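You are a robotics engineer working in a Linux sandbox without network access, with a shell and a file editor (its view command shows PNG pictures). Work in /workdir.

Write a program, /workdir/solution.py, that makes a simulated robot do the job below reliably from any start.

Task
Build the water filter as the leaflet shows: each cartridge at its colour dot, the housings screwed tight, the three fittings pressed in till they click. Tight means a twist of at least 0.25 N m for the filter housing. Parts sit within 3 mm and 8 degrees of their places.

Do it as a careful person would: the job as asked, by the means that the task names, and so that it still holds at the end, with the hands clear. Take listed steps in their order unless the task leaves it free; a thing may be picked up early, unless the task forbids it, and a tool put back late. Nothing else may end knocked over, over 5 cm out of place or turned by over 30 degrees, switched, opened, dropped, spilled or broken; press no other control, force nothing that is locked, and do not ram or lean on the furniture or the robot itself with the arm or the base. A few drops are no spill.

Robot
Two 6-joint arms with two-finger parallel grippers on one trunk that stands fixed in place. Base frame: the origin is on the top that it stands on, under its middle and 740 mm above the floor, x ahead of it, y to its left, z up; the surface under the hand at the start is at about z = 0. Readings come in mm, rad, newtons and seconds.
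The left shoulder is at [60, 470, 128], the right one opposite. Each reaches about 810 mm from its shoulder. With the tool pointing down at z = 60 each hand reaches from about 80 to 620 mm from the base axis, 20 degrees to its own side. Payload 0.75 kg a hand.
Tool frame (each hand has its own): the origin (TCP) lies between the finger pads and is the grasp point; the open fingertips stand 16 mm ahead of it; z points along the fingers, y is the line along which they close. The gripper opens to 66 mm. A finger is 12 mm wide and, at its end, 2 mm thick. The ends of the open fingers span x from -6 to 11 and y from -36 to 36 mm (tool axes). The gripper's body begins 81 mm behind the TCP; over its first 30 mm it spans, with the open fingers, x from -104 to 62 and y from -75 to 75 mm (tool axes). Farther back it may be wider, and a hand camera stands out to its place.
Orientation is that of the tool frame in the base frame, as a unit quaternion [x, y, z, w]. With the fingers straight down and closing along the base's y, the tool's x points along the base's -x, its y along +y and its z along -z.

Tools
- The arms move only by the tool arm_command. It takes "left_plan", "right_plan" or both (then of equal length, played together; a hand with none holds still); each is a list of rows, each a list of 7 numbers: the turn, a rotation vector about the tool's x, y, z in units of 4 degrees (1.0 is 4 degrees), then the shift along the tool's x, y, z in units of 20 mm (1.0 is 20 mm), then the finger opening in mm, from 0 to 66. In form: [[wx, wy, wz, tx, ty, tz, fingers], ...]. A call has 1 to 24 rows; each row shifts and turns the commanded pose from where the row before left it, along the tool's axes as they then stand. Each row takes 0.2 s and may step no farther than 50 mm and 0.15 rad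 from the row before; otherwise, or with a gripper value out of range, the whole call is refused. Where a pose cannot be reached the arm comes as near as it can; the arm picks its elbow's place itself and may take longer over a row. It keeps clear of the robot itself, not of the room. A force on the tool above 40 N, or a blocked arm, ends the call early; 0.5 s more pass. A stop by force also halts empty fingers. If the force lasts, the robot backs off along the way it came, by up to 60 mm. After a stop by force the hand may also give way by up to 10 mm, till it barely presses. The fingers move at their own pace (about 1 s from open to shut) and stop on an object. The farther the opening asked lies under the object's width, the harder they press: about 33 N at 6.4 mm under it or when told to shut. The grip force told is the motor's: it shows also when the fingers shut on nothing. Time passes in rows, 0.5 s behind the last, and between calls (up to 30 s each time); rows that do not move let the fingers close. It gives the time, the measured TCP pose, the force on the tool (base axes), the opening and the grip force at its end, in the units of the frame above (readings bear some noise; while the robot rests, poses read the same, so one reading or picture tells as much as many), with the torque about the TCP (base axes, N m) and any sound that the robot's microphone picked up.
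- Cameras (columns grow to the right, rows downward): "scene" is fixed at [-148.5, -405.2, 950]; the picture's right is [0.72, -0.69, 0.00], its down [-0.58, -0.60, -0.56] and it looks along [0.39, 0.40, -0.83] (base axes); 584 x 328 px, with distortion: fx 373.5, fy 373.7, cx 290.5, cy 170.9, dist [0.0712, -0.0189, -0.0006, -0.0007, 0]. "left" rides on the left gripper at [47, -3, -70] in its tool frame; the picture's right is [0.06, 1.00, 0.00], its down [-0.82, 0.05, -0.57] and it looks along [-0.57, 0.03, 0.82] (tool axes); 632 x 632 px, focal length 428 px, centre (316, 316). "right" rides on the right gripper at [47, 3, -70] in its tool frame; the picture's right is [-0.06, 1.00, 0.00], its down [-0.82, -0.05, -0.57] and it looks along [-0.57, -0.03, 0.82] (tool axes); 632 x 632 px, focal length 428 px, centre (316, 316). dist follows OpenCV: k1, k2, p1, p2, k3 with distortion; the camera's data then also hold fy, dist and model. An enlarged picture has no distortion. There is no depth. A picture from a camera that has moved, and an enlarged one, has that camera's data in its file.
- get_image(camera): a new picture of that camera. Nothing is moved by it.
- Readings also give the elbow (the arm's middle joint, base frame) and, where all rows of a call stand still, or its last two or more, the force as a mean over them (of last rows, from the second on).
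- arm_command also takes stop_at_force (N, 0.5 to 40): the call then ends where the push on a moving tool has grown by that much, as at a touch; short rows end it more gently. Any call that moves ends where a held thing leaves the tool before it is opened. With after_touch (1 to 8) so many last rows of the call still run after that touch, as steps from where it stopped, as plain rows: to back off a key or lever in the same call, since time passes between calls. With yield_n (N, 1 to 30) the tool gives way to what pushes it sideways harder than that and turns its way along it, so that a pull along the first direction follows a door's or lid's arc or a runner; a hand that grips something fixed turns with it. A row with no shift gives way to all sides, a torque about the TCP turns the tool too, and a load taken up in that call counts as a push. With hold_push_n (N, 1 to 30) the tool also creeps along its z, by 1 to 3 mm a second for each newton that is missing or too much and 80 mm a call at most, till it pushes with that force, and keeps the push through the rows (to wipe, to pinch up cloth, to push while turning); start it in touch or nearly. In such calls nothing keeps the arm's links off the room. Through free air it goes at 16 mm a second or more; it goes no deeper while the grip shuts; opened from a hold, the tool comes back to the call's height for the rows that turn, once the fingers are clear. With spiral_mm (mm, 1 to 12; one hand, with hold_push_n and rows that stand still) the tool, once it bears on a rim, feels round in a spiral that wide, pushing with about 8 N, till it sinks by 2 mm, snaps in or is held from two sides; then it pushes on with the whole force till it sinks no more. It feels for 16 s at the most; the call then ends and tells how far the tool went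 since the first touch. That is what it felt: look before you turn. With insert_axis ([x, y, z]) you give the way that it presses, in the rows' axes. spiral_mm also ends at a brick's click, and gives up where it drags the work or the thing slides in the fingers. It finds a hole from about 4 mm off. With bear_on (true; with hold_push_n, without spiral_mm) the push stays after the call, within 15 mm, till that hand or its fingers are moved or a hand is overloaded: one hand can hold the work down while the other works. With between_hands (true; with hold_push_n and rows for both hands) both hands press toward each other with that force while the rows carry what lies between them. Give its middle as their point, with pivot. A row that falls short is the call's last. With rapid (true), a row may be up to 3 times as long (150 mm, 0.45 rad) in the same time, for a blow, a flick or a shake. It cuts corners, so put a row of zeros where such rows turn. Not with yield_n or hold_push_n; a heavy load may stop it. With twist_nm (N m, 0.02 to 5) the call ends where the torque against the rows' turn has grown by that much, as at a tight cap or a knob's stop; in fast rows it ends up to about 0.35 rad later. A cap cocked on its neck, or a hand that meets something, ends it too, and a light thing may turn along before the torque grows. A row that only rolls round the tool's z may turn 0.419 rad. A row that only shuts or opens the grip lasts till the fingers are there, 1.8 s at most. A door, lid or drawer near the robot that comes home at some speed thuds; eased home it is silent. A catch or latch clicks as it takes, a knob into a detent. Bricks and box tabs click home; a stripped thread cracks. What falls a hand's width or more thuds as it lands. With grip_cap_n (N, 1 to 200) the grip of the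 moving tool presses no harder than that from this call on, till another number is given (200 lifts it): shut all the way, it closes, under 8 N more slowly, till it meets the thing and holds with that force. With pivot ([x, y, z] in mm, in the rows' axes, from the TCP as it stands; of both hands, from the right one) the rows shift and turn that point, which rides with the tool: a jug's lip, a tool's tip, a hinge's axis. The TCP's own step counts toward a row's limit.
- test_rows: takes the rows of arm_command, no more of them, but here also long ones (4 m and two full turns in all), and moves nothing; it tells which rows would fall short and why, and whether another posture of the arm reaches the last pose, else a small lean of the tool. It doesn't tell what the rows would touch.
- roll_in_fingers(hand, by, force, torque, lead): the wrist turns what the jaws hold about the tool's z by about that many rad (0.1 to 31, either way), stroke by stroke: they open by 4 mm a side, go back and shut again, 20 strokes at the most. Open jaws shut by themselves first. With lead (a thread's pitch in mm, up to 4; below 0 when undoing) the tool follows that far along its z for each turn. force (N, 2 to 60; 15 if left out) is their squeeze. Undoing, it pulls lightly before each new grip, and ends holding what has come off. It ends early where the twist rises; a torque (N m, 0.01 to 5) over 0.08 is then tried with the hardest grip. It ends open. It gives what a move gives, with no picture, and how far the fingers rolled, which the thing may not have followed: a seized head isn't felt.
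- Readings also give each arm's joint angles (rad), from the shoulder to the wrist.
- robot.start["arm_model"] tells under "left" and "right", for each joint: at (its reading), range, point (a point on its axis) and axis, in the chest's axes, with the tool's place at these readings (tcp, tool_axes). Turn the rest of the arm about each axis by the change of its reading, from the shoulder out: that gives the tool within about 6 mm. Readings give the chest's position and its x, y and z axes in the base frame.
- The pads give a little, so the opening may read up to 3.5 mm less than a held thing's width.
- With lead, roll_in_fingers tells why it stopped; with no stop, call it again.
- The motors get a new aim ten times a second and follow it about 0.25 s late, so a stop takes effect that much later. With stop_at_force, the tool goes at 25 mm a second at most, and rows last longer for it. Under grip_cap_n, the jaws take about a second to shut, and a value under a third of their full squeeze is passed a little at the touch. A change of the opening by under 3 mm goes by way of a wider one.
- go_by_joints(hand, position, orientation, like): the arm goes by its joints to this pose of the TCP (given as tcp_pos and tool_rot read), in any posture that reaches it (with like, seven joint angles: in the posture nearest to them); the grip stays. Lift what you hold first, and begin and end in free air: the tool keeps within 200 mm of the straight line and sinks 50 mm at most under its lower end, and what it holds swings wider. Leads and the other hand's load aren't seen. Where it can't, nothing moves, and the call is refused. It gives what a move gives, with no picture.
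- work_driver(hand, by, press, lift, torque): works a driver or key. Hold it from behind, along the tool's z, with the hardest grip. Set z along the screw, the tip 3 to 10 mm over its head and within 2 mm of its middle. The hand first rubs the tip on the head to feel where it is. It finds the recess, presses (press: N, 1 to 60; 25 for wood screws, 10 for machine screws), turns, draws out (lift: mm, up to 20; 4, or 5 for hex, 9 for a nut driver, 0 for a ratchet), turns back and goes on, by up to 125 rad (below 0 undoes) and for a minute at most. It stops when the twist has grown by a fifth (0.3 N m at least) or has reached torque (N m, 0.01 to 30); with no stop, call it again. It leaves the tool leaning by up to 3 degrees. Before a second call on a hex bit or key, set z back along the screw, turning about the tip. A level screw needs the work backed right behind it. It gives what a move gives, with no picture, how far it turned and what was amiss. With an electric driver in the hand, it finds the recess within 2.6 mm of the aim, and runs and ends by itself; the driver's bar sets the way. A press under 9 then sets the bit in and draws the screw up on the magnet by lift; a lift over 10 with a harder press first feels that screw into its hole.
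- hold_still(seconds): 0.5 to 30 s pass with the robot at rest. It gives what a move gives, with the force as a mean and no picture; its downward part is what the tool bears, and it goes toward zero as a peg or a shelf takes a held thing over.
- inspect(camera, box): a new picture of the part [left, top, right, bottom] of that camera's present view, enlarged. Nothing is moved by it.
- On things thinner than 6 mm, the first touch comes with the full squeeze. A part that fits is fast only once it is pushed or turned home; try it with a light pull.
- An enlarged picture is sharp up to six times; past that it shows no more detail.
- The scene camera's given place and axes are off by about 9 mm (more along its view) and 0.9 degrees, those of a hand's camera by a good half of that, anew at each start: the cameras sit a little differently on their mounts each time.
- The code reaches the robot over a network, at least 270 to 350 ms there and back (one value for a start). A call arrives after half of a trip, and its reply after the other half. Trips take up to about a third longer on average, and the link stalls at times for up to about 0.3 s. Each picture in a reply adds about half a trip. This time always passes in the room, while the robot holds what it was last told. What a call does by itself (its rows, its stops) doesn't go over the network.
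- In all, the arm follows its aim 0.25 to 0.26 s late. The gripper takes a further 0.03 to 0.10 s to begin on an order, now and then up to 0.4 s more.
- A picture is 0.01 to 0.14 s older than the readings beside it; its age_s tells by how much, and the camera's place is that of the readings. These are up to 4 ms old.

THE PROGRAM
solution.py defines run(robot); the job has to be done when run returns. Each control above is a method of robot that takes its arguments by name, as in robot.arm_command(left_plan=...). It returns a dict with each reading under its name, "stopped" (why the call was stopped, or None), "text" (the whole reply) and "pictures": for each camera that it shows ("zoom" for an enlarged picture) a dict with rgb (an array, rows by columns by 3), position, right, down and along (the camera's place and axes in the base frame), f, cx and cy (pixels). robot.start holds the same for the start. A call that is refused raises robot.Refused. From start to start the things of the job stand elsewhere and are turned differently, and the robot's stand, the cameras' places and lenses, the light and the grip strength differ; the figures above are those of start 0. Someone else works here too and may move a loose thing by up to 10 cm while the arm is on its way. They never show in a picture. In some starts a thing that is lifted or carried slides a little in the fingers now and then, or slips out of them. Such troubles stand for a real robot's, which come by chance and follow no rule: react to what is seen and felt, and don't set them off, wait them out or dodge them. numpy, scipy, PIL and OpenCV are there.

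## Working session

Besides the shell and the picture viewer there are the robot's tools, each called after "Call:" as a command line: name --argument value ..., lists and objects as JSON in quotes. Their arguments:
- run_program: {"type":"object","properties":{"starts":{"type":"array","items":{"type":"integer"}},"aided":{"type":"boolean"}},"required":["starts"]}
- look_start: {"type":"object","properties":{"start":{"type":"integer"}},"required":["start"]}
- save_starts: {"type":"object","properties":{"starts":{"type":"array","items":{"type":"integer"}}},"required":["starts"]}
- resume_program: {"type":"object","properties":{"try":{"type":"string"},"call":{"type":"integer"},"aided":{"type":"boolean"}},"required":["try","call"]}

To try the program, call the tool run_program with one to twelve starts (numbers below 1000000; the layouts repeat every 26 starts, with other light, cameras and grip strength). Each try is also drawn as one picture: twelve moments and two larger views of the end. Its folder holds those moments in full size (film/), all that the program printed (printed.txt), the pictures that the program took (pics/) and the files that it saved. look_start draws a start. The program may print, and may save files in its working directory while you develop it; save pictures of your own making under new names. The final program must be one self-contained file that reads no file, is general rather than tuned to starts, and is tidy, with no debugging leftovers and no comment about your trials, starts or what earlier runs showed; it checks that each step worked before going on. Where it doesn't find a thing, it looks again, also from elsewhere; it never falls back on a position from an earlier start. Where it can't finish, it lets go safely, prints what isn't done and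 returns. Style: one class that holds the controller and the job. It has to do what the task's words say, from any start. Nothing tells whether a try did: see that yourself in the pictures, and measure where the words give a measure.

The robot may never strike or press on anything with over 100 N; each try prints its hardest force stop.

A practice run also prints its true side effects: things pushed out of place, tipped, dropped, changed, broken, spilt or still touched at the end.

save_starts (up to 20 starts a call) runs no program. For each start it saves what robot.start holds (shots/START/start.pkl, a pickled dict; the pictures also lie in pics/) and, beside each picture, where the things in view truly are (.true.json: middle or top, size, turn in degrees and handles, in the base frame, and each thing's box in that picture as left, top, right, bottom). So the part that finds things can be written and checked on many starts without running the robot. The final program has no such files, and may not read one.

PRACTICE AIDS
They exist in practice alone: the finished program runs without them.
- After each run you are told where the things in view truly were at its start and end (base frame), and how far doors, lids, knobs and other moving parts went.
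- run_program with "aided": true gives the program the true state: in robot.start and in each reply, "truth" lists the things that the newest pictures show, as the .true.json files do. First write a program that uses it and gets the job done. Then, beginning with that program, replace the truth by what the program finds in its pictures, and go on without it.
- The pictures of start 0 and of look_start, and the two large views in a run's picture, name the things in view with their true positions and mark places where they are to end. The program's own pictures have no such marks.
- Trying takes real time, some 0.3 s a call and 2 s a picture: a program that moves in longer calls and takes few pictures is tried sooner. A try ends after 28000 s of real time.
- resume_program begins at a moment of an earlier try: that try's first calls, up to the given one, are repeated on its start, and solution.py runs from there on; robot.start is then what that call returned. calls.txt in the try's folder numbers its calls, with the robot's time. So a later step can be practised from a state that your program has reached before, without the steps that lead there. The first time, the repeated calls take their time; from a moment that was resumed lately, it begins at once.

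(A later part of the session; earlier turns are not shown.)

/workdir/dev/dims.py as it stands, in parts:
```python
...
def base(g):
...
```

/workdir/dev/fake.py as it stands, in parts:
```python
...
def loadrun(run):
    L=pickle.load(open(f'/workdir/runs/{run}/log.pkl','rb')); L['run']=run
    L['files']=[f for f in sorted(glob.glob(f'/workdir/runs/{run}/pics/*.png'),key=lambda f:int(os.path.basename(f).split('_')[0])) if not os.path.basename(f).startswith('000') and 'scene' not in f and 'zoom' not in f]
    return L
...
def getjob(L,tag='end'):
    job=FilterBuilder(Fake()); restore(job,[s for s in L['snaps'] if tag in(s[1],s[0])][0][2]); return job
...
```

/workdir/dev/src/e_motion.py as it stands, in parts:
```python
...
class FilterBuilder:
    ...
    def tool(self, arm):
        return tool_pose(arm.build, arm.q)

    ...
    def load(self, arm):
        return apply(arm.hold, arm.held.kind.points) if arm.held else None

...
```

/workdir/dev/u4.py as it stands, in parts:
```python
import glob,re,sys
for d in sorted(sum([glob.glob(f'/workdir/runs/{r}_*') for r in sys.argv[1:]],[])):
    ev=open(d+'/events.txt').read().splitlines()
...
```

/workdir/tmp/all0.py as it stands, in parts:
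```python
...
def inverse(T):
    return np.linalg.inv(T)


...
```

Call:
run_program --starts '[52,53,55,56,58,59,61,62,63,67,70,71]' --aided true

```text
start 52: the program ran to its end; ended at 2308 s after 855 calls; force stops 0; side effects: none; picture: runs/031_start52/film.png
truly, at the start (base frame, mm): water filter base middle [303.0, 78.0, 26.0], turned 5.0 degrees; housing seal middle [283.0, 277.0, 31.0], turned -90.0 degrees; orange filter cartridge middle [412.0, 496.0, 50.0], turned 147.0 degrees; housing seal middle [368.0, 277.0, 31.0], turned -90.0 degrees; black filter cartridge middle [593.0, 461.0, 50.0], turned 16.0 degrees; housing seal middle [453.0, 277.0, 31.0], turned -90.0 degrees; green filter cartridge middle [192.0, 309.0, 50.0], turned -112.0 degrees; filter housing middle [274.0, -300.0, 80.0], turned -136.0 degrees; filter housing middle [365.0, -277.0, 80.0], turned -71.0 degrees; filter housing middle [456.0, -311.0, 80.0], turned 105.0 degrees; inlet elbow middle [329.0, -119.0, 8.0], turned 63.0 degrees; filter spout middle [194.0, -92.0, 10.0], turned 101.0 degrees; drain stopper middle [221.0, -431.0, 16.0], turned -126.0 degrees; cartridge board middle [368.0, 330.0, 14.0], turned -90.0 degrees; housing board middle [368.0, -310.0, 10.0], turned -90.0 degrees; water filter leaflet middle [627.0, 11.0, 133.0], turned -90.0 degrees
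truly, at the end (base frame, mm): water filter base middle [303.0, 78.0, 26.0], turned 5.0 degrees; housing seal middle [218.0, 71.0, 31.0], turned 108.0 degrees; orange filter cartridge middle [219.0, 71.0, 78.0], turned 144.0 degrees; housing seal middle [303.0, 79.0, 31.0], turned 95.0 degrees; black filter cartridge middle [303.0, 78.0, 78.0], turned -174.0 degrees; green filter cartridge middle [388.0, 86.0, 78.0], turned -68.0 degrees; filter housing middle [303.0, 78.0, 93.0], turned -3.0 degrees; filter housing middle [218.0, 71.0, 93.0], turned 47.0 degrees; filter housing middle [388.0, 86.0, 93.0], turned -122.0 degrees; inlet elbow middle [160.0, 57.0, 49.0], turned 9.0 degrees; filter spout middle [447.0, 89.0, 112.0], turned 3.0 degrees; drain stopper middle [450.0, 63.0, 44.0], turned 119.0 degrees; cartridge board middle [368.0, 330.0, 14.0], turned -90.0 degrees; housing board middle [368.0, -310.0, 10.0], turned -90.0 degrees
Setback: the stopper does not go in
Setback: the stopper does not go in
Setback: the stopper does not go in
calls 855 pics 212 real 3245 cpu 265

start 53: the program ran to its end; ended at 2321 s after 878 calls; force stops 0; side effects: none; picture: runs/031_start53/film.png
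truly, at the start (base frame, mm): water filter base middle [345.0, 6.0, 26.0], turned 68.0 degrees; housing seal middle [283.0, 277.0, 31.0], turned -90.0 degrees; orange filter cartridge middle [368.0, 390.0, 55.0], turned -90.0 degrees; housing seal middle [368.0, 277.0, 31.0], turned -90.0 degrees; black filter cartridge middle [453.0, 390.0, 55.0], turned -90.0 degrees; housing seal middle [453.0, 277.0, 31.0], turned -90.0 degrees; green filter cartridge middle [449.0, 520.0, 50.0], turned -21.0 degrees; filter housing middle [295.0, -295.0, 80.0], turned -170.0 degrees; filter housing middle [368.0, -250.0, 80.0], turned -90.0 degrees; filter housing middle [479.0, -298.0, 80.0], turned 72.0 degrees; inlet elbow middle [560.0, -370.0, 8.0], turned -18.0 degrees; filter spout middle [255.0, -450.0, 10.0], turned 4.0 degrees; drain stopper middle [460.0, -480.0, 16.0], turned -30.0 degrees; housing board middle [368.0, -310.0, 10.0], turned -90.0 degrees; cartridge board middle [368.0, 330.0, 14.0], turned -90.0 degrees; water filter leaflet middle [626.0, 26.0, 133.0], turned -91.0 degrees
truly, at the end (base frame, mm): water filter base middle [345.0, 8.0, 26.0], turned 68.0 degrees; housing seal middle [345.0, 7.0, 31.0], turned -158.0 degrees; orange filter cartridge middle [314.0, -71.0, 78.0], turned 143.0 degrees; black filter cartridge middle [345.0, 7.0, 78.0], turned 69.0 degrees; housing seal middle [376.0, 86.0, 31.0], turned -157.0 degrees; green filter cartridge middle [376.0, 87.0, 78.0], turned 47.0 degrees; filter housing middle [345.0, 8.0, 93.0], turned -67.0 degrees; filter housing middle [314.0, -71.0, 93.0], turned 46.0 degrees; filter housing middle [376.0, 87.0, 93.0], turned 43.0 degrees; inlet elbow middle [299.0, -130.0, 49.0], turned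 68.0 degrees; filter spout middle [401.0, 142.0, 112.0], turned 70.0 degrees; drain stopper middle [425.0, 132.0, 44.0], turned 24.0 degrees; cartridge board middle [368.0, 330.0, 14.0], turned -90.0 degrees; housing board middle [368.0, -310.0, 10.0], turned -90.0 degrees
Setback: there is no way to bring the stopper to its place
calls 878 pics 198 real 3232 cpu 259

start 55: the program ran to its end; ended at 2306 s after 898 calls; force stops 0; side effects: none; picture: runs/031_start55/film.png
truly, at the start (base frame, mm): water filter base middle [325.0, 7.0, 26.0], turned -77.0 degrees; housing seal middle [283.0, 277.0, 31.0], turned -90.0 degrees; orange filter cartridge middle [362.0, 476.0, 50.0], turned -52.0 degrees; housing seal middle [368.0, 277.0, 31.0], turned -90.0 degrees; black filter cartridge middle [443.0, 464.0, 50.0], turned 55.0 degrees; housing seal middle [453.0, 277.0, 31.0], turned -90.0 degrees; green filter cartridge middle [195.0, 458.0, 50.0], turned -51.0 degrees; filter housing middle [308.0, -338.0, 80.0], turned 108.0 degrees; filter housing middle [347.0, -237.0, 80.0], turned -157.0 degrees; filter housing middle [461.0, -281.0, 80.0], turned 81.0 degrees; inlet elbow middle [172.0, -47.0, 8.0], turned -68.0 degrees; filter spout middle [124.0, -262.0, 10.0], turned 102.0 degrees; drain stopper middle [528.0, -343.0, 16.0], turned -16.0 degrees; cartridge board middle [368.0, 330.0, 14.0], turned -90.0 degrees; housing board middle [368.0, -310.0, 10.0], turned -90.0 degrees; water filter leaflet middle [625.0, 32.0, 133.0], turned -88.0 degrees
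truly, at the end (base frame, mm): water filter base middle [325.0, 8.0, 26.0], turned -77.0 degrees; housing seal middle [325.0, 8.0, 31.0], turned -167.0 degrees; orange filter cartridge middle [305.0, 90.0, 78.0], turned -129.0 degrees; housing seal middle [305.0, 91.0, 31.0], turned -167.0 degrees; black filter cartridge middle [325.0, 8.0, 78.0], turned -172.0 degrees; green filter cartridge middle [345.0, -75.0, 78.0], turned 148.0 degrees; filter housing middle [345.0, -75.0, 93.0], turned 54.0 degrees; filter housing middle [306.0, 91.0, 93.0], turned -91.0 degrees; filter housing middle [325.0, 8.0, 93.0], turned 173.0 degrees; inlet elbow middle [283.0, 147.0, 49.0], turned -79.0 degrees; filter spout middle [356.0, -134.0, 112.0], turned -76.0 degrees; drain stopper middle [331.0, -140.0, 44.0], turned -46.0 degrees; cartridge board middle [368.0, 330.0, 14.0], turned -90.0 degrees; housing board middle [368.0, -310.0, 10.0], turned -90.0 degrees
Setback: the stopper does not sit right
Setback: the spout does not sit right
calls 898 pics 226 real 3320 cpu 268

start 56: the program ran to its end; ended at 2021 s after 745 calls; force stops 0; side effects: none; picture: runs/031_start56/film.png
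truly, at the start (base frame, mm): water filter base middle [263.0, 65.0, 26.0], turned 150.0 degrees; housing seal middle [290.0, 358.0, 31.0], turned -83.0 degrees; orange filter cartridge middle [361.0, 480.0, 55.0], turned -83.0 degrees; housing seal middle [375.0, 368.0, 31.0], turned -83.0 degrees; black filter cartridge middle [446.0, 490.0, 55.0], turned -83.0 degrees; housing seal middle [459.0, 378.0, 31.0], turned -83.0 degrees; green filter cartridge middle [59.0, 324.0, 50.0], turned 59.0 degrees; filter housing middle [252.0, -237.0, 80.0], turned 0.0 degrees; filter housing middle [348.0, -274.0, 80.0], turned 170.0 degrees; filter housing middle [421.0, -162.0, 80.0], turned -137.0 degrees; inlet elbow middle [392.0, -452.0, 8.0], turned 143.0 degrees; filter spout middle [563.0, -406.0, 10.0], turned 31.0 degrees; drain stopper middle [423.0, -390.0, 16.0], turned 3.0 degrees; housing board middle [319.0, -225.0, 10.0], turned -94.0 degrees; water filter leaflet middle [584.0, 9.0, 133.0], turned -90.0 degrees; cartridge board middle [368.0, 421.0, 14.0], turned -83.0 degrees
truly, at the end (base frame, mm): water filter base middle [263.0, 66.0, 26.0], turned 150.0 degrees; orange filter cartridge middle [337.0, 23.0, 78.0], turned 127.0 degrees; housing seal middle [263.0, 65.0, 31.0], turned -110.0 degrees; black filter cartridge middle [263.0, 65.0, 78.0], turned 77.0 degrees; housing seal middle [190.0, 108.0, 31.0], turned -120.0 degrees; green filter cartridge middle [189.0, 108.0, 78.0], turned 89.0 degrees; filter housing middle [263.0, 66.0, 93.0], turned -121.0 degrees; filter housing middle [189.0, 108.0, 93.0], turned -49.0 degrees; filter housing middle [337.0, 24.0, 93.0], turned -98.0 degrees; inlet elbow middle [393.0, 1.0, 49.0],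 turned 150.0 degrees; filter spout middle [139.0, 139.0, 112.0], turned 148.0 degrees; drain stopper middle [151.0, 162.0, 44.0], turned 12.0 degrees; cartridge board middle [368.0, 421.0, 14.0], turned -83.0 degrees; housing board middle [319.0, -225.0, 10.0], turned -94.0 degrees
Setback: the right arm stopped in row 13 (right hand): the held thing left the tool; the commanded pose is now the measured one
Setback: the right arm stopped in row 13 (right hand): the held thing left the tool; the commanded pose is now the measured one
Setback: there is no way to bring the stopper to its place
calls 745 pics 190 real 3002 cpu 271

start 58: the program ran to its end; ended at 2141 s after 811 calls; force stops 0; side effects: none; picture: runs/031_start58/film.png
truly, at the start (base frame, mm): water filter base middle [285.0, -1.0, 26.0], turned 177.0 degrees; housing seal middle [283.0, 277.0, 31.0], turned -90.0 degrees; orange filter cartridge middle [368.0, 390.0, 55.0], turned -90.0 degrees; housing seal middle [368.0, 277.0, 31.0], turned -90.0 degrees; black filter cartridge middle [445.0, 520.0, 50.0], turned -176.0 degrees; housing seal middle [453.0, 277.0, 31.0], turned -90.0 degrees; green filter cartridge middle [159.0, 342.0, 50.0], turned 129.0 degrees; filter housing middle [342.0, -342.0, 80.0], turned -28.0 degrees; filter housing middle [368.0, -250.0, 80.0], turned -90.0 degrees; filter housing middle [462.0, -259.0, 80.0], turned 77.0 degrees; inlet elbow middle [222.0, -141.0, 8.0], turned -22.0 degrees; filter spout middle [644.0, -387.0, 10.0], turned 172.0 degrees; drain stopper middle [158.0, -100.0, 16.0], turned 152.0 degrees; housing board middle [368.0, -310.0, 10.0], turned -90.0 degrees; water filter leaflet middle [623.0, 1.0,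 133.0], turned -90.0 degrees; cartridge board middle [368.0, 330.0, 14.0], turned -90.0 degrees
truly, at the end (base frame, mm): water filter base middle [286.0, 2.0, 26.0], turned 177.0 degrees; orange filter cartridge middle [371.0, -3.0, 78.0], turned 133.0 degrees; housing seal middle [285.0, 2.0, 31.0], turned -93.0 degrees; black filter cartridge middle [286.0, 1.0, 78.0], turned 92.0 degrees; housing seal middle [201.0, 5.0, 31.0], turned -93.0 degrees; green filter cartridge middle [201.0, 5.0, 78.0], turned 159.0 degrees; filter housing middle [201.0, 5.0, 93.0], turned 172.0 degrees; filter housing middle [371.0, -2.0, 93.0], turned 49.0 degrees; filter housing middle [286.0, 2.0, 93.0], turned 157.0 degrees; inlet elbow middle [431.0, 4.0, 49.0], turned 176.0 degrees; filter spout middle [142.0, 10.0, 112.0], turned 175.0 degrees; drain stopper middle [142.0, 36.0, 44.0], turned 105.0 degrees; cartridge board middle [368.0, 330.0, 14.0], turned -90.0 degrees; housing board middle [368.0, -310.0, 10.0], turned -90.0 degrees
calls 811 pics 197 real 3099 cpu 254

start 59: the program ran to its end; ended at 2164 s after 773 calls; force stops 0; side effects: none; picture: runs/031_start59/film.png
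truly, at the start (base frame, mm): water filter base middle [323.0, -93.0, 26.0], turned -170.0 degrees; housing seal middle [283.0, 277.0, 31.0], turned -90.0 degrees; orange filter cartridge middle [367.0, 487.0, 50.0], turned -50.0 degrees; housing seal middle [368.0, 277.0, 31.0], turned -90.0 degrees; black filter cartridge middle [558.0, 478.0, 50.0], turned 21.0 degrees; green filter cartridge middle [272.0, 464.0, 50.0], turned -60.0 degrees; filter housing middle [283.0, -262.0, 80.0], turned -134.0 degrees; filter housing middle [368.0, -250.0, 80.0], turned -90.0 degrees; filter housing middle [481.0, -367.0, 80.0], turned -88.0 degrees; inlet elbow middle [339.0, -482.0, 8.0], turned -76.0 degrees; filter spout middle [539.0, -285.0, 10.0], turned 88.0 degrees; drain stopper middle [83.0, -289.0, 16.0], turned 121.0 degrees; housing board middle [368.0, -310.0, 10.0], turned -90.0 degrees; cartridge board middle [368.0, 330.0, 14.0], turned -90.0 degrees; water filter leaflet middle [621.0, 26.0, 133.0], turned -89.0 degrees
truly, at the end (base frame, mm): water filter base middle [323.0, -92.0, 26.0], turned -170.0 degrees; orange filter cartridge middle [406.0, -78.0, 78.0], turned 161.0 degrees; black filter cartridge middle [322.0, -92.0, 78.0], turned -139.0 degrees; housing seal middle [238.0, -107.0, 31.0], turned 55.0 degrees; green filter cartridge middle [239.0, -107.0, 78.0], turned 109.0 degrees; filter housing middle [323.0, -92.0, 93.0], turned 49.0 degrees; filter housing middle [406.0, -78.0, 93.0], turned 81.0 degrees; filter housing middle [239.0, -107.0, 93.0], turned 126.0 degrees; inlet elbow middle [465.0, -59.0, 49.0], turned -175.0 degrees; filter spout middle [180.0, -115.0, 112.0], turned -171.0 degrees; drain stopper middle [175.0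, -90.0, 44.0], turned 85.0 degrees; cartridge board middle [368.0, 330.0, 14.0], turned -90.0 degrees; housing board middle [368.0, -310.0, 10.0], turned -90.0 degrees
Setback: the orange cartridge does not go in
calls 773 pics 197 real 3120 cpu 258

start 61: the program ran to its end; ended at 1884 s after 696 calls; force stops 0; side effects: none; picture: runs/031_start61/film.png
truly, at the start (base frame, mm): water filter base middle [244.0, 65.0, 26.0], turned -34.0 degrees; housing seal middle [283.0, 277.0, 31.0], turned -90.0 degrees; orange filter cartridge middle [275.0, 524.0, 50.0], turned -55.0 degrees; housing seal middle [368.0, 277.0, 31.0], turned -90.0 degrees; black filter cartridge middle [362.0, 500.0, 50.0], turned 72.0 degrees; housing seal middle [453.0, 277.0, 31.0], turned -90.0 degrees; green filter cartridge middle [99.0, 339.0, 50.0], turned 95.0 degrees; filter housing middle [219.0, -304.0, 80.0], turned -127.0 degrees; filter housing middle [321.0, -334.0, 80.0], turned 110.0 degrees; filter housing middle [408.0, -301.0, 80.0], turned -94.0 degrees; inlet elbow middle [312.0, -107.0, 8.0], turned -131.0 degrees; filter spout middle [485.0, -420.0, 10.0], turned 102.0 degrees; drain stopper middle [460.0, -66.0, 16.0], turned 122.0 degrees; cartridge board middle [368.0, 330.0, 14.0], turned -90.0 degrees; water filter leaflet middle [624.0, 42.0, 133.0], turned -89.0 degrees; housing board middle [320.0, -355.0, 10.0], turned -94.0 degrees
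truly, at the end (base frame, mm): water filter base middle [244.0, 64.0, 26.0], turned -34.0 degrees; housing seal middle [174.0, 113.0, 31.0], turned -124.0 degrees; orange filter cartridge middle [174.0, 112.0, 78.0], turned -89.0 degrees; housing seal middle [244.0, 64.0, 31.0], turned -125.0 degrees; black filter cartridge middle [244.0, 64.0, 78.0], turned 38.0 degrees; housing seal middle [315.0, 17.0, 31.0], turned -123.0 degrees; green filter cartridge middle [314.0, 17.0, 78.0], turned 15.0 degrees; filter housing middle [174.0, 112.0, 93.0], turned 27.0 degrees; filter housing middle [314.0, 17.0, 93.0], turned -93.0 degrees; filter housing middle [244.0, 64.0, 93.0], turned 35.0 degrees; inlet elbow middle [119.0, 139.0, 49.0], turned -34.0 degrees; filter spout middle [363.0, -19.0, 112.0], turned -35.0 degrees; drain stopper middle [348.0, -40.0, 44.0], turned 161.0 degrees; housing board middle [320.0, -355.0, 10.0], turned -94.0 degrees; cartridge board middle [368.0, 330.0, 14.0], turned -90.0 degrees
Setback: there is no free way for the left arm
calls 696 pics 185 real 2928 cpu 252

start 62: the program ran to its end; ended at 2194 s after 821 calls; force stops 0; side effects: none; picture: runs/031_start62/film.png
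truly, at the start (base frame, mm): water filter base middle [256.0, 59.0, 26.0], turned 10.0 degrees; housing seal middle [278.0, 239.0, 31.0], turned -92.0 degrees; orange filter cartridge middle [328.0, 489.0, 50.0], turned -131.0 degrees; housing seal middle [363.0, 237.0, 31.0], turned -92.0 degrees; black filter cartridge middle [518.0, 452.0, 50.0], turned 53.0 degrees; housing seal middle [448.0, 234.0, 31.0], turned -92.0 degrees; green filter cartridge middle [209.0, 342.0, 50.0], turned 49.0 degrees; filter housing middle [295.0, -404.0, 80.0], turned -132.0 degrees; filter housing middle [382.0, -356.0, 80.0], turned 84.0 degrees; filter housing middle [396.0, -260.0, 80.0], turned 93.0 degrees; inlet elbow middle [279.0, -206.0, 8.0], turned -77.0 degrees; filter spout middle [388.0, -122.0, 10.0], turned 16.0 degrees; drain stopper middle [243.0, -253.0, 22.0], turned -60.0 degrees; cartridge board middle [364.0, 290.0, 14.0], turned -92.0 degrees; housing board middle [389.0, -354.0, 10.0], turned -87.0 degrees; water filter leaflet middle [618.0, 10.0, 133.0], turned -90.0 degrees
truly, at the end (base frame, mm): water filter base middle [257.0, 60.0, 26.0], turned 10.0 degrees; orange filter cartridge middle [173.0, 45.0, 78.0], turned -122.0 degrees; housing seal middle [256.0, 60.0, 31.0], turned 119.0 degrees; black filter cartridge middle [257.0, 60.0, 78.0], turned 62.0 degrees; housing seal middle [341.0, 73.0, 31.0], turned 100.0 degrees; green filter cartridge middle [341.0, 74.0, 78.0], turned -78.0 degrees; filter housing middle [341.0, 74.0, 93.0], turned 6.0 degrees; filter housing middle [257.0, 60.0, 93.0], turned -123.0 degrees; filter housing middle [173.0, 46.0, 93.0], turned -86.0 degrees; inlet elbow middle [116.0, 27.0, 49.0], turned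 13.0 degrees; filter spout middle [400.0, 82.0, 112.0], turned 9.0 degrees; drain stopper middle [404.0, 56.0, 46.0], turned -138.0 degrees; housing board middle [389.0, -354.0, 10.0], turned -87.0 degrees; cartridge board middle [364.0, 290.0, 14.0], turned -92.0 degrees
Setback: the seal does not go in
calls 821 pics 212 real 3162 cpu 256

start 63: the program ran to its end; ended at 1963 s after 716 calls; force stops 0; side effects: none; picture: runs/031_start63/film.png
truly, at the start (base frame, mm): water filter base middle [238.0, -24.0, 26.0], turned -125.0 degrees; housing seal middle [274.0, 253.0, 31.0], turned -90.0 degrees; orange filter cartridge middle [456.0, 484.0, 50.0], turned 51.0 degrees; housing seal middle [359.0, 253.0, 31.0], turned -90.0 degrees; black filter cartridge middle [445.0, 365.0, 55.0], turned -90.0 degrees; housing seal middle [444.0, 252.0, 31.0], turned -90.0 degrees; green filter cartridge middle [242.0, 474.0, 50.0], turned 74.0 degrees; filter housing middle [249.0, -262.0, 80.0], turned -90.0 degrees; filter housing middle [334.0, -309.0, 80.0], turned 22.0 degrees; filter housing middle [419.0, -261.0, 80.0], turned -90.0 degrees; inlet elbow middle [600.0, -363.0, 8.0], turned 180.0 degrees; filter spout middle [400.0, -386.0, 89.0], turned -89.0 degrees; drain stopper middle [342.0, -467.0, 16.0], turned -22.0 degrees; cartridge board middle [360.0, 306.0, 14.0], turned -90.0 degrees; housing board middle [335.0, -321.0, 10.0], turned -90.0 degrees; water filter leaflet middle [609.0, 33.0, 133.0], turned -89.0 degrees
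truly, at the end (base frame, mm): water filter base middle [238.0, -24.0, 26.0], turned -125.0 degrees; housing seal middle [286.0, 46.0, 31.0], turned 144.0 degrees; orange filter cartridge middle [287.0, 45.0, 78.0], turned -78.0 degrees; black filter cartridge middle [238.0, -25.0, 78.0], turned -111.0 degrees; green filter cartridge middle [189.0, -94.0, 78.0], turned -111.0 degrees; filter housing middle [287.0, 45.0, 93.0], turned 50.0 degrees; filter housing middle [189.0, -94.0, 93.0], turned -107.0 degrees; filter housing middle [238.0, -24.0, 93.0], turned -7.0 degrees; inlet elbow middle [315.0, 99.0, 49.0], turned -126.0 degrees; filter spout middle [152.0, -144.0, 112.0], turned -121.0 degrees; drain stopper middle [132.0, -127.0, 44.0], turned -25.0 degrees; housing board middle [334.0, -321.0, 10.0], turned -90.0 degrees; cartridge board middle [360.0, 306.0, 14.0], turned -90.0 degrees
calls 716 pics 189 real 2956 cpu 250

start 67: the program ran to its end; ended at 2129 s after 799 calls; force stops 0; side effects: none; picture: runs/031_start67/film.png
truly, at the start (base frame, mm): water filter base middle [226.0, 12.0, 26.0], turned -96.0 degrees; housing seal middle [233.0, 277.0, 31.0], turned -90.0 degrees; orange filter cartridge middle [312.0, 497.0, 50.0], turned -109.0 degrees; housing seal middle [318.0, 277.0, 31.0], turned -90.0 degrees; black filter cartridge middle [403.0, 390.0, 55.0], turned -90.0 degrees; housing seal middle [403.0, 277.0, 31.0], turned -90.0 degrees; green filter cartridge middle [30.0, 285.0, 50.0], turned 122.0 degrees; filter housing middle [235.0, -279.0, 80.0], turned 145.0 degrees; filter housing middle [318.0, -250.0, 80.0], turned -90.0 degrees; filter housing middle [334.0, -343.0, 80.0], turned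 -106.0 degrees; inlet elbow middle [500.0, -353.0, 8.0], turned -12.0 degrees; filter spout middle [24.0, -157.0, 10.0], turned 172.0 degrees; drain stopper middle [362.0, -465.0, 16.0], turned 80.0 degrees; housing board middle [318.0, -310.0, 10.0], turned -90.0 degrees; water filter leaflet middle [581.0, 19.0, 133.0], turned -91.0 degrees; cartridge board middle [318.0, 330.0, 14.0], turned -90.0 degrees
truly, at the end (base frame, mm): water filter base middle [225.0, 13.0, 26.0], turned -97.0 degrees; housing seal middle [234.0, 98.0, 31.0], turned 174.0 degrees; orange filter cartridge middle [235.0, 97.0, 78.0], turned 156.0 degrees; housing seal middle [225.0, 13.0, 31.0], turned 172.0 degrees; black filter cartridge middle [225.0, 13.0, 78.0], turned 173.0 degrees; housing seal middle [215.0, -71.0, 31.0], turned 98.0 degrees; green filter cartridge middle [215.0, -71.0, 78.0], turned -36.0 degrees; filter housing middle [225.0, 13.0, 93.0], turned 41.0 degrees; filter housing middle [234.0, 97.0, 93.0], turned 46.0 degrees; filter housing middle [215.0, -72.0, 93.0], turned 0.0 degrees; inlet elbow middle [233.0, 158.0, 49.0], turned -95.0 degrees; filter spout middle [206.0, -130.0, 112.0], turned -98.0 degrees; drain stopper middle [180.0, -128.0, 44.0], turned -121.0 degrees; cartridge board middle [318.0, 330.0, 14.0], turned -90.0 degrees; housing board middle [318.0, -310.0, 10.0], turned -90.0 degrees
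calls 799 pics 197 real 3052 cpu 251

start 70: the program ran to its end; ended at 2174 s after 774 calls; force stops 0; side effects: none; picture: runs/031_start70/film.png
truly, at the start (base frame, mm): water filter base middle [253.0, -34.0, 26.0], turned 153.0 degrees; housing seal middle [283.0, 277.0, 31.0], turned -90.0 degrees; orange filter cartridge middle [283.0, 522.0, 50.0], turned 75.0 degrees; housing seal middle [368.0, 277.0, 31.0], turned -90.0 degrees; black filter cartridge middle [350.0, 493.0, 50.0], turned 94.0 degrees; housing seal middle [453.0, 277.0, 31.0], turned -90.0 degrees; green filter cartridge middle [160.0, 328.0, 50.0], turned 10.0 degrees; filter housing middle [218.0, -213.0, 80.0], turned -139.0 degrees; filter housing middle [280.0, -341.0, 80.0], turned -135.0 degrees; filter housing middle [324.0, -228.0, 80.0], turned -100.0 degrees; inlet elbow middle [601.0, -300.0, 8.0], turned 33.0 degrees; filter spout middle [571.0, -401.0, 10.0], turned 92.0 degrees; drain stopper middle [452.0, -439.0, 16.0], turned 8.0 degrees; housing board middle [324.0, -294.0, 10.0], turned -88.0 degrees; cartridge board middle [368.0, 330.0, 14.0], turned -90.0 degrees; water filter leaflet middle [613.0, -22.0, 133.0], turned -90.0 degrees
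truly, at the end (base frame, mm): water filter base middle [253.0, -36.0, 26.0], turned 153.0 degrees; housing seal middle [328.0, -73.0, 31.0], turned 106.0 degrees; orange filter cartridge middle [329.0, -74.0, 78.0], turned -41.0 degrees; housing seal middle [254.0, -35.0, 31.0], turned -117.0 degrees; black filter cartridge middle [253.0, -36.0, 78.0], turned 53.0 degrees; housing seal middle [177.0, 2.0, 30.0], turned -103.0 degrees; green filter cartridge middle [177.0, 2.0, 78.0], turned 16.0 degrees; filter housing middle [329.0, -74.0, 93.0], turned 128.0 degrees; filter housing middle [177.0, 3.0, 93.0], turned 12.0 degrees; filter housing middle [253.0, -36.0, 93.0], turned 121.0 degrees; inlet elbow middle [386.0, -93.0, 49.0], turned 154.0 degrees; filter spout middle [125.0, 31.0, 112.0], turned 153.0 degrees; drain stopper middle [136.0, 55.0, 44.0], turned 13.0 degrees; cartridge board middle [368.0, 330.0, 14.0], turned -90.0 degrees; housing board middle [324.0, -294.0, 10.0], turned -88.0 degrees
Setback: the elbow does not go in
calls 774 pics 203 real 3181 cpu 257

start 71: the program ran to its end; ended at 2225 s after 809 calls; force stops 0; side effects: none; picture: runs/031_start71/film.png
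truly, at the start (base frame, mm): water filter base middle [273.0, -7.0, 26.0], turned -111.0 degrees; housing seal middle [243.0, 255.0, 31.0], turned -92.0 degrees; orange filter cartridge middle [357.0, 439.0, 50.0], turned -60.0 degrees; housing seal middle [328.0, 252.0, 31.0], turned -92.0 degrees; black filter cartridge middle [557.0, 490.0, 50.0], turned 20.0 degrees; housing seal middle [413.0, 250.0, 31.0], turned -92.0 degrees; green filter cartridge middle [246.0, 368.0, 55.0], turned -92.0 degrees; filter housing middle [288.0, -295.0, 80.0], turned -65.0 degrees; filter housing middle [368.0, -250.0, 80.0], turned -90.0 degrees; filter housing middle [445.0, -281.0, 80.0], turned 0.0 degrees; inlet elbow middle [602.0, -267.0, 8.0], turned 28.0 degrees; filter spout middle [568.0, -426.0, 10.0], turned 49.0 degrees; drain stopper middle [102.0, -328.0, 16.0], turned 16.0 degrees; cartridge board middle [329.0, 305.0, 14.0], turned -92.0 degrees; water filter leaflet middle [618.0, 10.0, 133.0], turned -90.0 degrees; housing board middle [368.0, -310.0, 10.0], turned -90.0 degrees
truly, at the end (base frame, mm): water filter base middle [273.0, -7.0, 26.0], turned -111.0 degrees; orange filter cartridge middle [304.0, 72.0, 78.0], turned -171.0 degrees; housing seal middle [273.0, -6.0, 31.0], turned -20.0 degrees; black filter cartridge middle [273.0, -6.0, 78.0], turned -90.0 degrees; housing seal middle [243.0, -86.0, 31.0], turned 64.0 degrees; green filter cartridge middle [243.0, -86.0, 78.0], turned 115.0 degrees; filter housing middle [273.0, -7.0, 93.0], turned -2.0 degrees; filter housing middle [304.0, 73.0, 93.0], turned 47.0 degrees; filter housing middle [243.0, -86.0, 93.0], turned 152.0 degrees; inlet elbow middle [318.0, 132.0, 49.0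], turned -112.0 degrees; filter spout middle [219.0, -143.0, 112.0], turned -108.0 degrees; drain stopper middle [195.0, -132.0, 44.0], turned -170.0 degrees; housing board middle [368.0, -310.0, 10.0], turned -90.0 degrees; cartridge board middle [329.0, 305.0, 14.0], turned -92.0 degrees
Setback: the left arm stopped in row 12 (left hand): the held thing left the tool; the commanded pose is now the measured one
Setback: there is no way to grip the spout
calls 809 pics 199 real 3155 cpu 258
```

```bash
cd /workdir/dev; W=150 ./ev 031_62 ' base \[|fit#.* base|hold' | sed -n '/before stopper/,$p' | grep -vE "fit#.*spout" | sed -n '/hover stopper/,$p' | cut -c1-150 | head -60; grep -h "pop" /workdir/runs/031_*/events.txt
```

```text
[731] SNAP hover stopper
[732] fit#319 stopper m0.58 t0.77 q0.77 n38 [-0.1 1.5 1.] true-[-1.6 -2.4 1.2]
[732] fit#320 stopper m0.60 t0.78 q0.78 n38 [-0.1 1.6 1.] true-[-1.6 -2.5 1.2]
[732] offset [-0.09 1.32 34.22] tilt [1.71 1.06 0.25]
[735] lowered to 21 [-0.63 -1.03 19.83] [-0.6 -0.7 -0.1] 
[735] fit#322 stopper m0.54 t0.71 q0.70 n38 [0. -0.5 0.2] true-[-1.8 -1.9 0.4]
[735] fit#323 stopper m0.54 t0.70 q0.70 n38 [0. -0.6 0.2] true-[-1.8 -1.8 0.3]
[735] offset [-0.68 -1.37 19.84] tilt [0.41 0.03 0.11]
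[737] lowered to 17 [-0.46 0.87 17.67] [1.3 1.2 0.4] 
[739] lowered to 5 [-0.07 1.88 6.43] [1.9 5.2 0.3] 
[739] fit#325 stopper m0.44 t0.77 q0.82 n29 [0.1 -0.4 0.1] true-[-1.9 -1.6 0.7]
[739] fit#326 stopper m0.42 t0.77 q0.82 n29 [0.1 -0.5 0.1] true-[-2. -1.6 0.7]
[739] offset [0.03 1.34 6.69] tilt [0.63 0.41 -0.22]
[739] SNAP in stopper
[741] lowered to -3 [0.02 0.99 0.9] [-1.2 0.7 1.3] 
[742] robot: heard: snap
[743] lowered to -6 [0.07 1.43 0.97] [-1.8 -1.5 4.5] 
[743] fit#328 stopper m0.64 t0.84 q0.86 n28 [-0. -0.2 0.] true-[-1.7 -1.3 0.4]
[743] fit#329 stopper m0.65 t0.84 q0.85 n28 [-0. -0.3 0.] true-[-1.6 -1.3 0.4]
[743] offset [0.13 1.53 0.82] tilt [1.52 0.78 0.19]
[750] fit#332 stopper m0.74 t0.74 q0.67 n110 [-0.4 0.2 0.] true-[-1.2 0.4 1.6]
[750] fit#333 stopper m0.73 t0.74 q0.67 n110 [-0.4 0.1 0.] true-[-1.1 0.6 1.6]
[750] examined stopper [0.1 -0.4 -0. -0.17 -0.31 0.01] 0.74 0.74
[750] SNAP before spout
[756] grips [0 54] [75, 0] [0 54] 60.04
[756] pick right 26 cost 0.16 12.78 lean 18.85 [0. 0. 45.]
[766] at grip [0.24 -0.54 0.26 -1.99 -0.49 -1.12]
[767] gap 24.90 of 26
[768] SNAP pass spout
[778] at grip [-0.07 0.21 -0.23 2.37 0.08 1.03]
[779] gap 8.70 of 10
[783] SNAP hover spout
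[784] offset [-1.85 0.8 35.39] tilt [0.73 -0.14 -0.52]
[787] lowered to 21 [0.8 -1.44 20.95] [1.4 -1.4 0.2] 
[787] offset [0.82 -1.77 20.73] tilt [-0.35 -0.13 0.12]
[789] lowered to 17 [-0.31 -0.05 16.33] [1.1 -0.8 -1.] 
[791] lowered to 5 [-0.99 -2.11 8.43] [0.4 -0.8 0.3] 
[791] offset [-1.11 -2.82 7.59] tilt [-0.29 -0.12 0.13]
[794] lowered to 5 [-1.16 -2.25 4.94] [-1.7 0.3 -2.3] sway
[794] offset [-1.06 -2.9 5.06] tilt [-0.5 -0.32 -0.1]
[797] lowered to 5 [-0.95 -2.29 4.17] [-2.7 0. -1.6] sway
[797] offset [-1.06 -2.88 3.97] tilt [-0.46 -0.21 -0.35]
[803] lowered to 21 [-0.21 0.43 22.58] [-0.2 0.1 -0.6] 
[803] offset [-0.55 0.72 22.33] tilt [0.21 0.22 0.17]
[805] lowered to 17 [1.29 -1.25 18.76] [1.3 -1. -0.6] 
[807] lowered to 5 [-0.97 -2.67 9.61] [-1.5 -0.2 0.1] 
[807] offset [0.13 -0.33 12.26] tilt [-0.55 -0.1 0.26]
[810] lowered to 5 [0.02 -0.79 4.89] [1.9 -1.3 -1.] sway
[810] offset [0.26 -0.98 4.52] tilt [-0.48 -0.07 -0.05]
[810] SNAP in spout
[811] robot: heard: snap
[812] lowered to -3 [0.79 -1.3 0.85] [-1. -0.9 -1.4] 
[812] offset [-0.35 -2.31 0.04] tilt [-0.55 0.51 -0.46]
[818] examined spout [-0.23 0.06 -0.85 -0.06 -2.03 -0.29] 0.66 0.56
[821] END [('housea', -85, 0, 31, 90), ('oracar', -85, 0, 78, 228), ('housea', -1, 0, 31, 109), ('blacar', 0, 0, 78, 52), ('housea', 85, -2, 31, 90), 
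[821] SNAP end
[873]   robot: heard: pop
[638]   robot: heard: pop
[712]   robot: heard: pop
```

```bash
cd /workdir/dev; cat > u7.py <<'E'
import pickle,glob,sys,numpy as np
from fake import *
for d in sorted(sum([glob.glob(f'/workdir/runs/{r}_*') for r in sys.argv[1:]],[])):
    L=pickle.load(open(d+'/log.pkl','rb')); last={}
    for c in L['calls']:
        for t in c['r'].get('truth') or []: last[t['name']]=t
    print(d[-11:].replace('start',''),[last[n]['centre'][2] for n in('inlet elbow','drain stopper','filter spout')],end='; ')
L=loadrun('031_start62')
print()
for i in range(736,821):
    for t in L['calls'][i]['r'].get('truth') or []:
        if t['name']=='drain stopper' and (i<752 or i>815): print(i+1,L['calls'][i]['name'],t['centre'],t.get('size'),t.get('yaw'))
E
python u7.py 029 030 031
```

```text
029_27 [8.0, 16.0, 10.0]; 029_30 [49.0, 44.0, 112.0]; 029_32 [49.0, 44.0, 112.0]; 029_33 [49.0, 44.0, 112.0]; 029_34 [49.0, 44.0, 112.0]; 029_35 [49.0, 44.0, 112.0]; 029_36 [49.0, 44.0, 112.0]; 029_39 [49.0, 44.0, 112.0]; 029_46 [49.0, 44.0, 112.0]; 029_51 [49.0, 16.0, 10.0]; 030_27 [49.0, 44.0, 112.0]; 030_42 [49.0, 44.0, 112.0]; 030_45 [-732.0, 16.0, 10.0]; 030_47 [49.0, 44.0, 112.0]; 030_48 [49.0, 44.0, 112.0]; 030_49 [49.0, 44.0, 112.0]; 030_50 [49.0, 44.0, 112.0]; 030_51 [49.0, 44.0, 112.0]; 031_52 [49.0, 44.0, 112.0]; 031_53 [49.0, 44.0, 112.0]; 031_55 [49.0, 44.0, 112.0]; 031_56 [49.0, 44.0, 112.0]; 031_58 [49.0, 44.0, 112.0]; 031_59 [49.0, 44.0, 112.0]; 031_61 [49.0, 44.0, 112.0]; 031_62 [49.0, 46.0, 112.0]; 031_63 [49.0, 44.0, 112.0]; 031_67 [49.0, 44.0, 112.0]; 031_70 [49.0, 44.0, 112.0]; 031_71 [49.0, 44.0, 112.0]; 
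737 get_image [404.0, 55.0, 62.0] [18.0, 18.0, 32.0] -138.0
738 arm_command [404.0, 56.0, 51.0] [18.0, 18.0, 32.0] -138.0
739 get_image [404.0, 56.0, 51.0] [18.0, 18.0, 32.0] -138.0
740 arm_command [404.0, 56.0, 45.0] [18.0, 18.0, 32.0] -138.0
741 get_image [404.0, 56.0, 45.0] [18.0, 18.0, 32.0] -138.0
742 arm_command [404.0, 56.0, 45.0] [18.0, 18.0, 32.0] -138.0
743 get_image [404.0, 56.0, 45.0] [18.0, 18.0, 32.0] -138.0
744 arm_command [405.0, 56.0, 46.0] [18.0, 18.0, 32.0] -138.0
745 arm_command [405.0, 56.0, 46.0] [18.0, 18.0, 32.0] -138.0
746 arm_command [405.0, 56.0, 46.0] [18.0, 18.0, 32.0] -138.0
747 arm_command [405.0, 56.0, 46.0] [18.0, 18.0, 32.0] -138.0
748 get_image [405.0, 56.0, 46.0] [18.0, 18.0, 32.0] -138.0
749 arm_command [405.0, 56.0, 46.0] [18.0, 18.0, 32.0] -138.0
750 get_image [405.0, 56.0, 46.0] [18.0, 18.0, 32.0] -138.0
751 arm_command [405.0, 56.0, 46.0] [18.0, 18.0, 32.0] -138.0
752 arm_command [405.0, 56.0, 46.0] [18.0, 18.0, 32.0] -138.0
817 arm_command [404.0, 56.0, 46.0] [18.0, 18.0, 32.0] -138.0
818 get_image [404.0, 56.0, 46.0] [18.0, 18.0, 32.0] -138.0
819 arm_command [404.0, 56.0, 46.0] [18.0, 18.0, 32.0] -138.0
820 arm_command [404.0, 56.0, 46.0] [18.0, 18.0, 32.0] -138.0
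821 get_image [404.0, 56.0, 46.0] [18.0, 18.0, 32.0] -138.0
```

```bash
cd /workdir/dev; grep -l "pop" /workdir/runs/031_*/events.txt; W=120 ./ev 031_55 ' base \[|fit#|hold' | sed -n '/hover stopper/,$p' | grep -vE "gap|at grip|grips|SNAP (in|setb|end)|END" | head -70
```

```text
/workdir/runs/031_start55/events.txt
/workdir/runs/031_start56/events.txt
/workdir/runs/031_start62/events.txt
[773] SNAP hover stopper
[774] offset [-0.95 0.49 38.1] tilt [0.49 0.14 0.34]
[779] lowered to 21 [0.74 0.98 21.17] [1.4 0.5 -1.1] 
[779] offset [0.62 1.01 21.48] tilt [-0.03 0.42 -0.41]
[781] lowered to 17 [-0.88 0.41 17.98] [-0.2 0.2 -0.6] 
[783] lowered to 5 [-1.45 -0.06 5.69] [-0.4 1.9 -0.7] 
[783] offset [-1.07 0.12 5.37] tilt [-0.18 0.76 -0.23]
[785] lowered to -3 [-0.66 0.45 1.97] [-2.3 -2. 8.1] 
[787] lowered to -6 [-0.9 0.82 1.94] [-4.3 -8.4 14.] 
[789] lowered to 2 [-0.91 0.74 2.24] [1. 0.8 1.3] 
[791] lowered to -7 [-1.1 0.84 2.12] [-6.5 -6.4 12.2] sway
[793] lowered to -11 [-1.47 1.03 1.96] [-10.5 -14.7 22.2] sway
[793] offset [-1.24 0.43 2.65] tilt [2.41 2.38 0.61]
[799] examined stopper [-0.37 -0.52 0. 0.43 -0.35 1.33] 0.65 0.69
[799] SETBACK the stopper does not sit right
[803] pick right 18 cost 0.43 1.05 lean 29.50 [0. 0. 45.]
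[811] SNAP hover stopper
[812] offset [0.39 -0.59 34.87] tilt [0.13 0.03 -0.09]
[815] lowered to 21 [-0.37 0.31 21.] [0.7 0.3 -0.1] 
[815] offset [-0.17 0.42 21.] tilt [-0.08 -0.35 -0.43]
[817] lowered to 17 [-0.01 -0.16 16.42] [1.2 0.8 -0.7] 
[819] lowered to 5 [0.28 -0.05 5.03] [0. 0.9 -0.8] 
[819] offset [0.48 0.04 5.1] tilt [-0.09 -0.77 -0.71]
[820] robot: heard: snap
[821] lowered to -3 [0.15 0.38 0.32] [-0.9 -0.9 1.7] 
[821] offset [0.24 0.4 0.32] tilt [-0.02 -0.78 -0.83]
[827] examined stopper [0.06 -0.27 0. 0.51 -0.24 0.19] 0.73 0.72
[827] SNAP before spout
[831] pick right 26 cost 0.51 2.16 lean 33.50 [0. 0. 45.]
[842] SNAP hover spout
[843] offset [1.43 0.98 37.41] tilt [0.27 0.08 1.26]
[846] lowered to 21 [-0.23 -0.45 20.74] [-0.1 -0.5 -0.1] 
[846] offset [-2.15 -0.5 19.39] tilt [0.05 0.36 0.53]
[848] lowered to 17 [-0.34 0.83 13.66] [-0.9 0.1 0.] 
[850] lowered to 5 [-0.87 0.13 5.72] [-0.9 1.2 -0.5] 
[850] offset [-1.01 -0.09 5.54] tilt [0.35 -1.04 1.3]
[851] robot: heard: snap
[852] lowered to -3 [-0.71 0.29 -0.19] [-0.4 -0.9 1.5] 
[852] offset [1.89 -0.39 1.05] tilt [0.48 0.22 0.65]
[858] examined spout [0.32 0.1 -8.48 0.01 -1.93 0.29] 0.62 0.56
[862] examined spout [0.19 0.15 -8.45 -0.55 -1.87 -0.02] 0.67 0.65
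[862] SETBACK the spout does not sit right
[866] pick right 26 cost 1.01 1.97 lean 44.93 [0. 0. 45.]
[873] robot: heard: pop
[875] SNAP hover spout
[876] offset [0.66 0.82 32.98] tilt [0.54 -0.14 -0.08]
[880] lowered to 21 [0.93 -1.54 20.83] [-2.9 -0.6 -1.3] 
[880] offset [0.94 0.53 21.13] tilt [0.01 -0.41 0.98]
[882] lowered to 17 [0.43 0.82 17.73] [1.7 0.3 -0.8] 
[884] lowered to 5 [-0.44 0.33 11.86] [-2.4 -3.2 5.6] 
[884] offset [-0.68 0.37 11.63] tilt [-0.16 -0.21 1.19]
[887] lowered to 5 [-0.62 -0.38 5.85] [-1.6 -0.6 -1.8] sway
[887] offset [-0.47 -0.19 5.85] tilt [-0.77 -0.27 1.23]
[888] robot: heard: snap
[889] lowered to -3 [-0.39 -0.16 0.86] [-0.8 -2.3 4.6] 
[889] offset [0.11 -0.4 1.32] tilt [-0.78 0.14 0.63]
[895] examined spout [0.29 -0. 0.47 -0.41 -2.05 -0.48] 0.62 0.59
```

```bash
cd /workdir/dev; W=130 ./ev 031_62 ' base \[|fit#|hold' | grep -B12 -A5 "pop" | grep -vE "gap|at grip|grips|SNAP (in|setb|end)|END"; W=130 ./ev 031_56 ' base \[|fit#|hold' | grep -B9 -A5 "pop" | grep -vE "gap|at grip|grips|SNAP (in|setb|end)|END"
```

```text
[687] offset (True, None) [1.57 1.12 31.63] tilt [-0.9 -0.82 -0.26]
[700] SNAP hover elbow
[701] offset (True, None) [1.12 1.2 31.65] tilt [0.38 -0.36 -0.15]
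[705] lowered to 21 [0.45 -0.55 20.89] [-0.4 0. -1.1] 
[705] offset [0.92 -1.54 21.06] tilt [-0.28 -0.67 -0.44]
[707] lowered to 17 [0.64 -0.61 15.01] [0.3 -1.1 -1.] 
[709] lowered to 5 [0.47 -0.91 6.33] [-1.3 -0.6 -0.3] 
[709] offset [0.51 -1.26 6.05] tilt [0.05 0.13 -0.02]
[710] robot: heard: snap
[711] lowered to -3 [0.22 -1.53 0.02] [-0.1 5.3 3.4] 
[711] offset [0.47 -1.84 -0.25] tilt [0.17 0.46 -0.25]
[712] robot: heard: pop
[717] examined elbow [0.01 0.13 3.36 0.27 -0.14 -1.61] 0.83 0.76
[717] SNAP before stopper
[722] pick right 18 cost 0.72 1.64 lean 39.62 [0. 0. 45.]
[631] lowered to 21 [-0.03 -0.5 18.62] [0.9 0.5 -0.5] 
[631] offset [-0.06 -1.98 19.14] tilt [-0.78 0.01 -0.64]
[633] lowered to 17 [0.53 -0.31 18.38] [0.6 -0.8 0.1] 
[635] lowered to 5 [0.06 1.08 6.45] [-1.6 -0.5 0.8] 
[635] offset [0.21 1.19 6.66] tilt [0.44 -0.13 -0.85]
[636] robot: heard: snap
[637] lowered to -3 [0.05 1.11 -0.28] [1.3 -0.4 2.1] 
[637] offset [0.38 -1.25 0.35] tilt [0.1 -0.31 -1.28]
[638] robot: heard: pop
[645] examined elbow [-0.05 -0.16 -0.32 0.17 -0.08 -0.48] 0.81 0.71
[645] SNAP before stopper
[649] pick right 18 cost 0.00 60.00 lean 0.10 [0. 0. 45.]
```

```bash
cd /workdir/dev; for d in /workdir/runs/0{27,28,29,30,31}_*; do echo -n "$(basename $d | sed s/start//) "; grep -E "heard:.*(snap|pop|crack|click)" $d/events.txt | sed 's/ *robot: heard: //' | tr '\n' ' '; echo; done | grep -E "pop|crack|click"; cat > u8.py <<'E'
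from fake import *
for run,a,b in(('031_start62',708,716),('031_start56',634,642),('031_start55',849,856)):
  L=loadrun(run); print(run)
  for i in range(a,b):
    c=L['calls'][i]; r=c['r']; h='left' if 'left_plan' in c['args'] else 'right'
    if c['name']=='get_image': continue
    t=[t for t in r.get('truth') or [] if t['name']==('inlet elbow' if '55' not in run else 'filter spout')]
    B=[t for t in r.get('truth') or [] if t['name']=='water filter base']
    print(i+1,c['args'],c['extra'][:20],r[h+'_tcp_pos'],r[h+'_contact_force'],r[h+'_ft_torque'],r[h+'_finger_gap'],t and (t[0]['centre'],t[0]['yaw']),B and (B[0]['centre'][:2],B[0]['yaw']))
  job=getjob(L,[s[0] for s in L['snaps'] if s[0]<=a+2][-1]); arm=[x for x in job.arms if x.held][0]; print('tool in base frame',(inverse(job.base.pose)@job.tool(arm))[:3].T.tolist().__repr__()[:0],(inverse(job.base.pose)@job.tool(arm))[:3,1:].T.round(2).tolist(),arm.width)
E
python u8.py
```

```text
028_38 [622]snap [696]pop [706]snap [761]snap 
029_39 [728]snap [766]pop [797]snap [828]snap [899]snap 
030_51 [1079]snap [1116]snap [1189]snap [1214]pop [1225]snap 
031_55 [751]snap [820]snap [851]snap [873]pop [888]snap 
031_56 [636]snap [638]pop [689]snap [736]snap 
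031_62 [710]snap [712]pop [742]snap [811]snap 
031_start62
710 {'left_plan': 11} heard: snap [117.3, 41.2, 70.7] [-0.1, 5.3, 3.4] [-0.18, -0.13, 0.06] 16.8 ([116.0, 28.0, 49.0], 13.0) ([257.0, 60.0], 9.0)
712 {'left_plan': 4} heard: pop [117.8, 41.0, 70.7] [-0.3, -0.7, -0.8] [0.0, 0.01, 0.01] 28.5 ([116.0, 27.0, 49.0], 13.0) ([257.0, 60.0], 10.0)
713 {'left_plan': 12}  [103.8, 71.6, 93.6] [-0.4, -0.8, 0.3] [0.09, 0.0, -0.04] 28.5 ([116.0, 27.0, 49.0], 13.0) ([257.0, 60.0], 10.0)
714 {'left_plan': 24}  [101.8, 59.1, 190.2] [0.4, 0.5, -0.5] [0.02, 0.02, -0.03] 28.5 ([116.0, 27.0, 49.0], 13.0) ([257.0, 60.0], 10.0)
716 {'left_plan': 14}  [149.2, 57.2, 210.1] [1.2, -1.7, 2.1] [0.02, 0.0, -0.02] 28.5 ([116.0, 27.0, 49.0], 13.0) ([257.0, 60.0], 10.0)
tool in base frame  [[0.97, 0.26, 0.0], [0.22, -0.82, -0.52], [-145.91, 3.99, 74.57]] 18
031_start56
636 {'left_plan': 11} heard: snap [406.2, 17.7, 79.9] [1.3, -0.4, 2.1] [-0.06, 0.1, -0.11] 12.6 ([393.0, 1.0, 49.0], 150.0) ([263.0, 66.0], 150.0)
638 {'left_plan': 4} heard: pop [405.6, 18.3, 79.7] [-2.0, 1.2, 0.1] [0.03, -0.08, -0.01] 24.5 ([393.0, 1.0, 49.0], 150.0) ([263.0, 66.0], 150.0)
639 {'left_plan': 11}  [418.6, 44.2, 101.4] [-1.5, -0.1, -0.8] [-0.01, 0.01, -0.02] 24.5 ([393.0, 1.0, 49.0], 150.0) ([263.0, 66.0], 150.0)
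640 {'left_plan': 13}  [440.1, 272.1, 288.8] [3.4, -0.3, 0.8] [-0.04, -0.07, -0.06] 24.5 ([393.0, 1.0, 49.0], 150.0) ([263.0, 66.0], 150.0)
641 {'left_plan': 12}  [354.7, 440.9, 397.3] [0.6, -0.7, 0.0] [0.01, 0.06, 0.03] 24.5 ([393.0, 1.0, 49.0], 150.0) ([263.0, 66.0], 150.0)
642 {'right_plan': 19}  [392.5, -44.8, 173.8] [1.7, 2.3, 1.0] [-0.08, 0.02, -0.01] 20.9 ([393.0, 1.0, 49.0], 150.0) ([263.0, 66.0], 150.0)
tool in base frame  [[-1.0, 0.0, 0.0], [-0.0, 0.72, -0.7], [-144.76, -26.13, 76.92]] 14
031_start55
851 {'right_plan': 10} heard: snap [382.4, -133.4, 56.7] [-0.4, -0.9, 1.5] [0.11, 0.16, 0.04] 24.7 ([355.0, -129.0, 112.0], -85.0) ([325.0, 8.0], -77.0)
853 {'right_plan': 4}  [383.2, -133.0, 57.2] [0.2, 0.6, 0.5] [-0.05, 0.0, 0.0] 36.6 ([356.0, -130.0, 112.0], -85.0) ([325.0, 8.0], -77.0)
854 {'right_plan': 12}  [389.8, -165.4, 77.4] [0.3, -0.2, -1.1] [-0.01, -0.01, 0.06] 36.6 ([356.0, -130.0, 112.0], -85.0) ([325.0, 8.0], -77.0)
855 {'right_plan': 19}  [378.6, -182.6, 199.8] [0.4, 0.9, 0.4] [-0.05, 0.05, -0.01] 36.6 ([356.0, -130.0, 112.0], -85.0) ([325.0, 8.0], -77.0)
tool in base frame  [[0.02, -1.0, -0.01], [-0.86, -0.01, -0.51], [148.87, 27.74, 67.36]] 26
```

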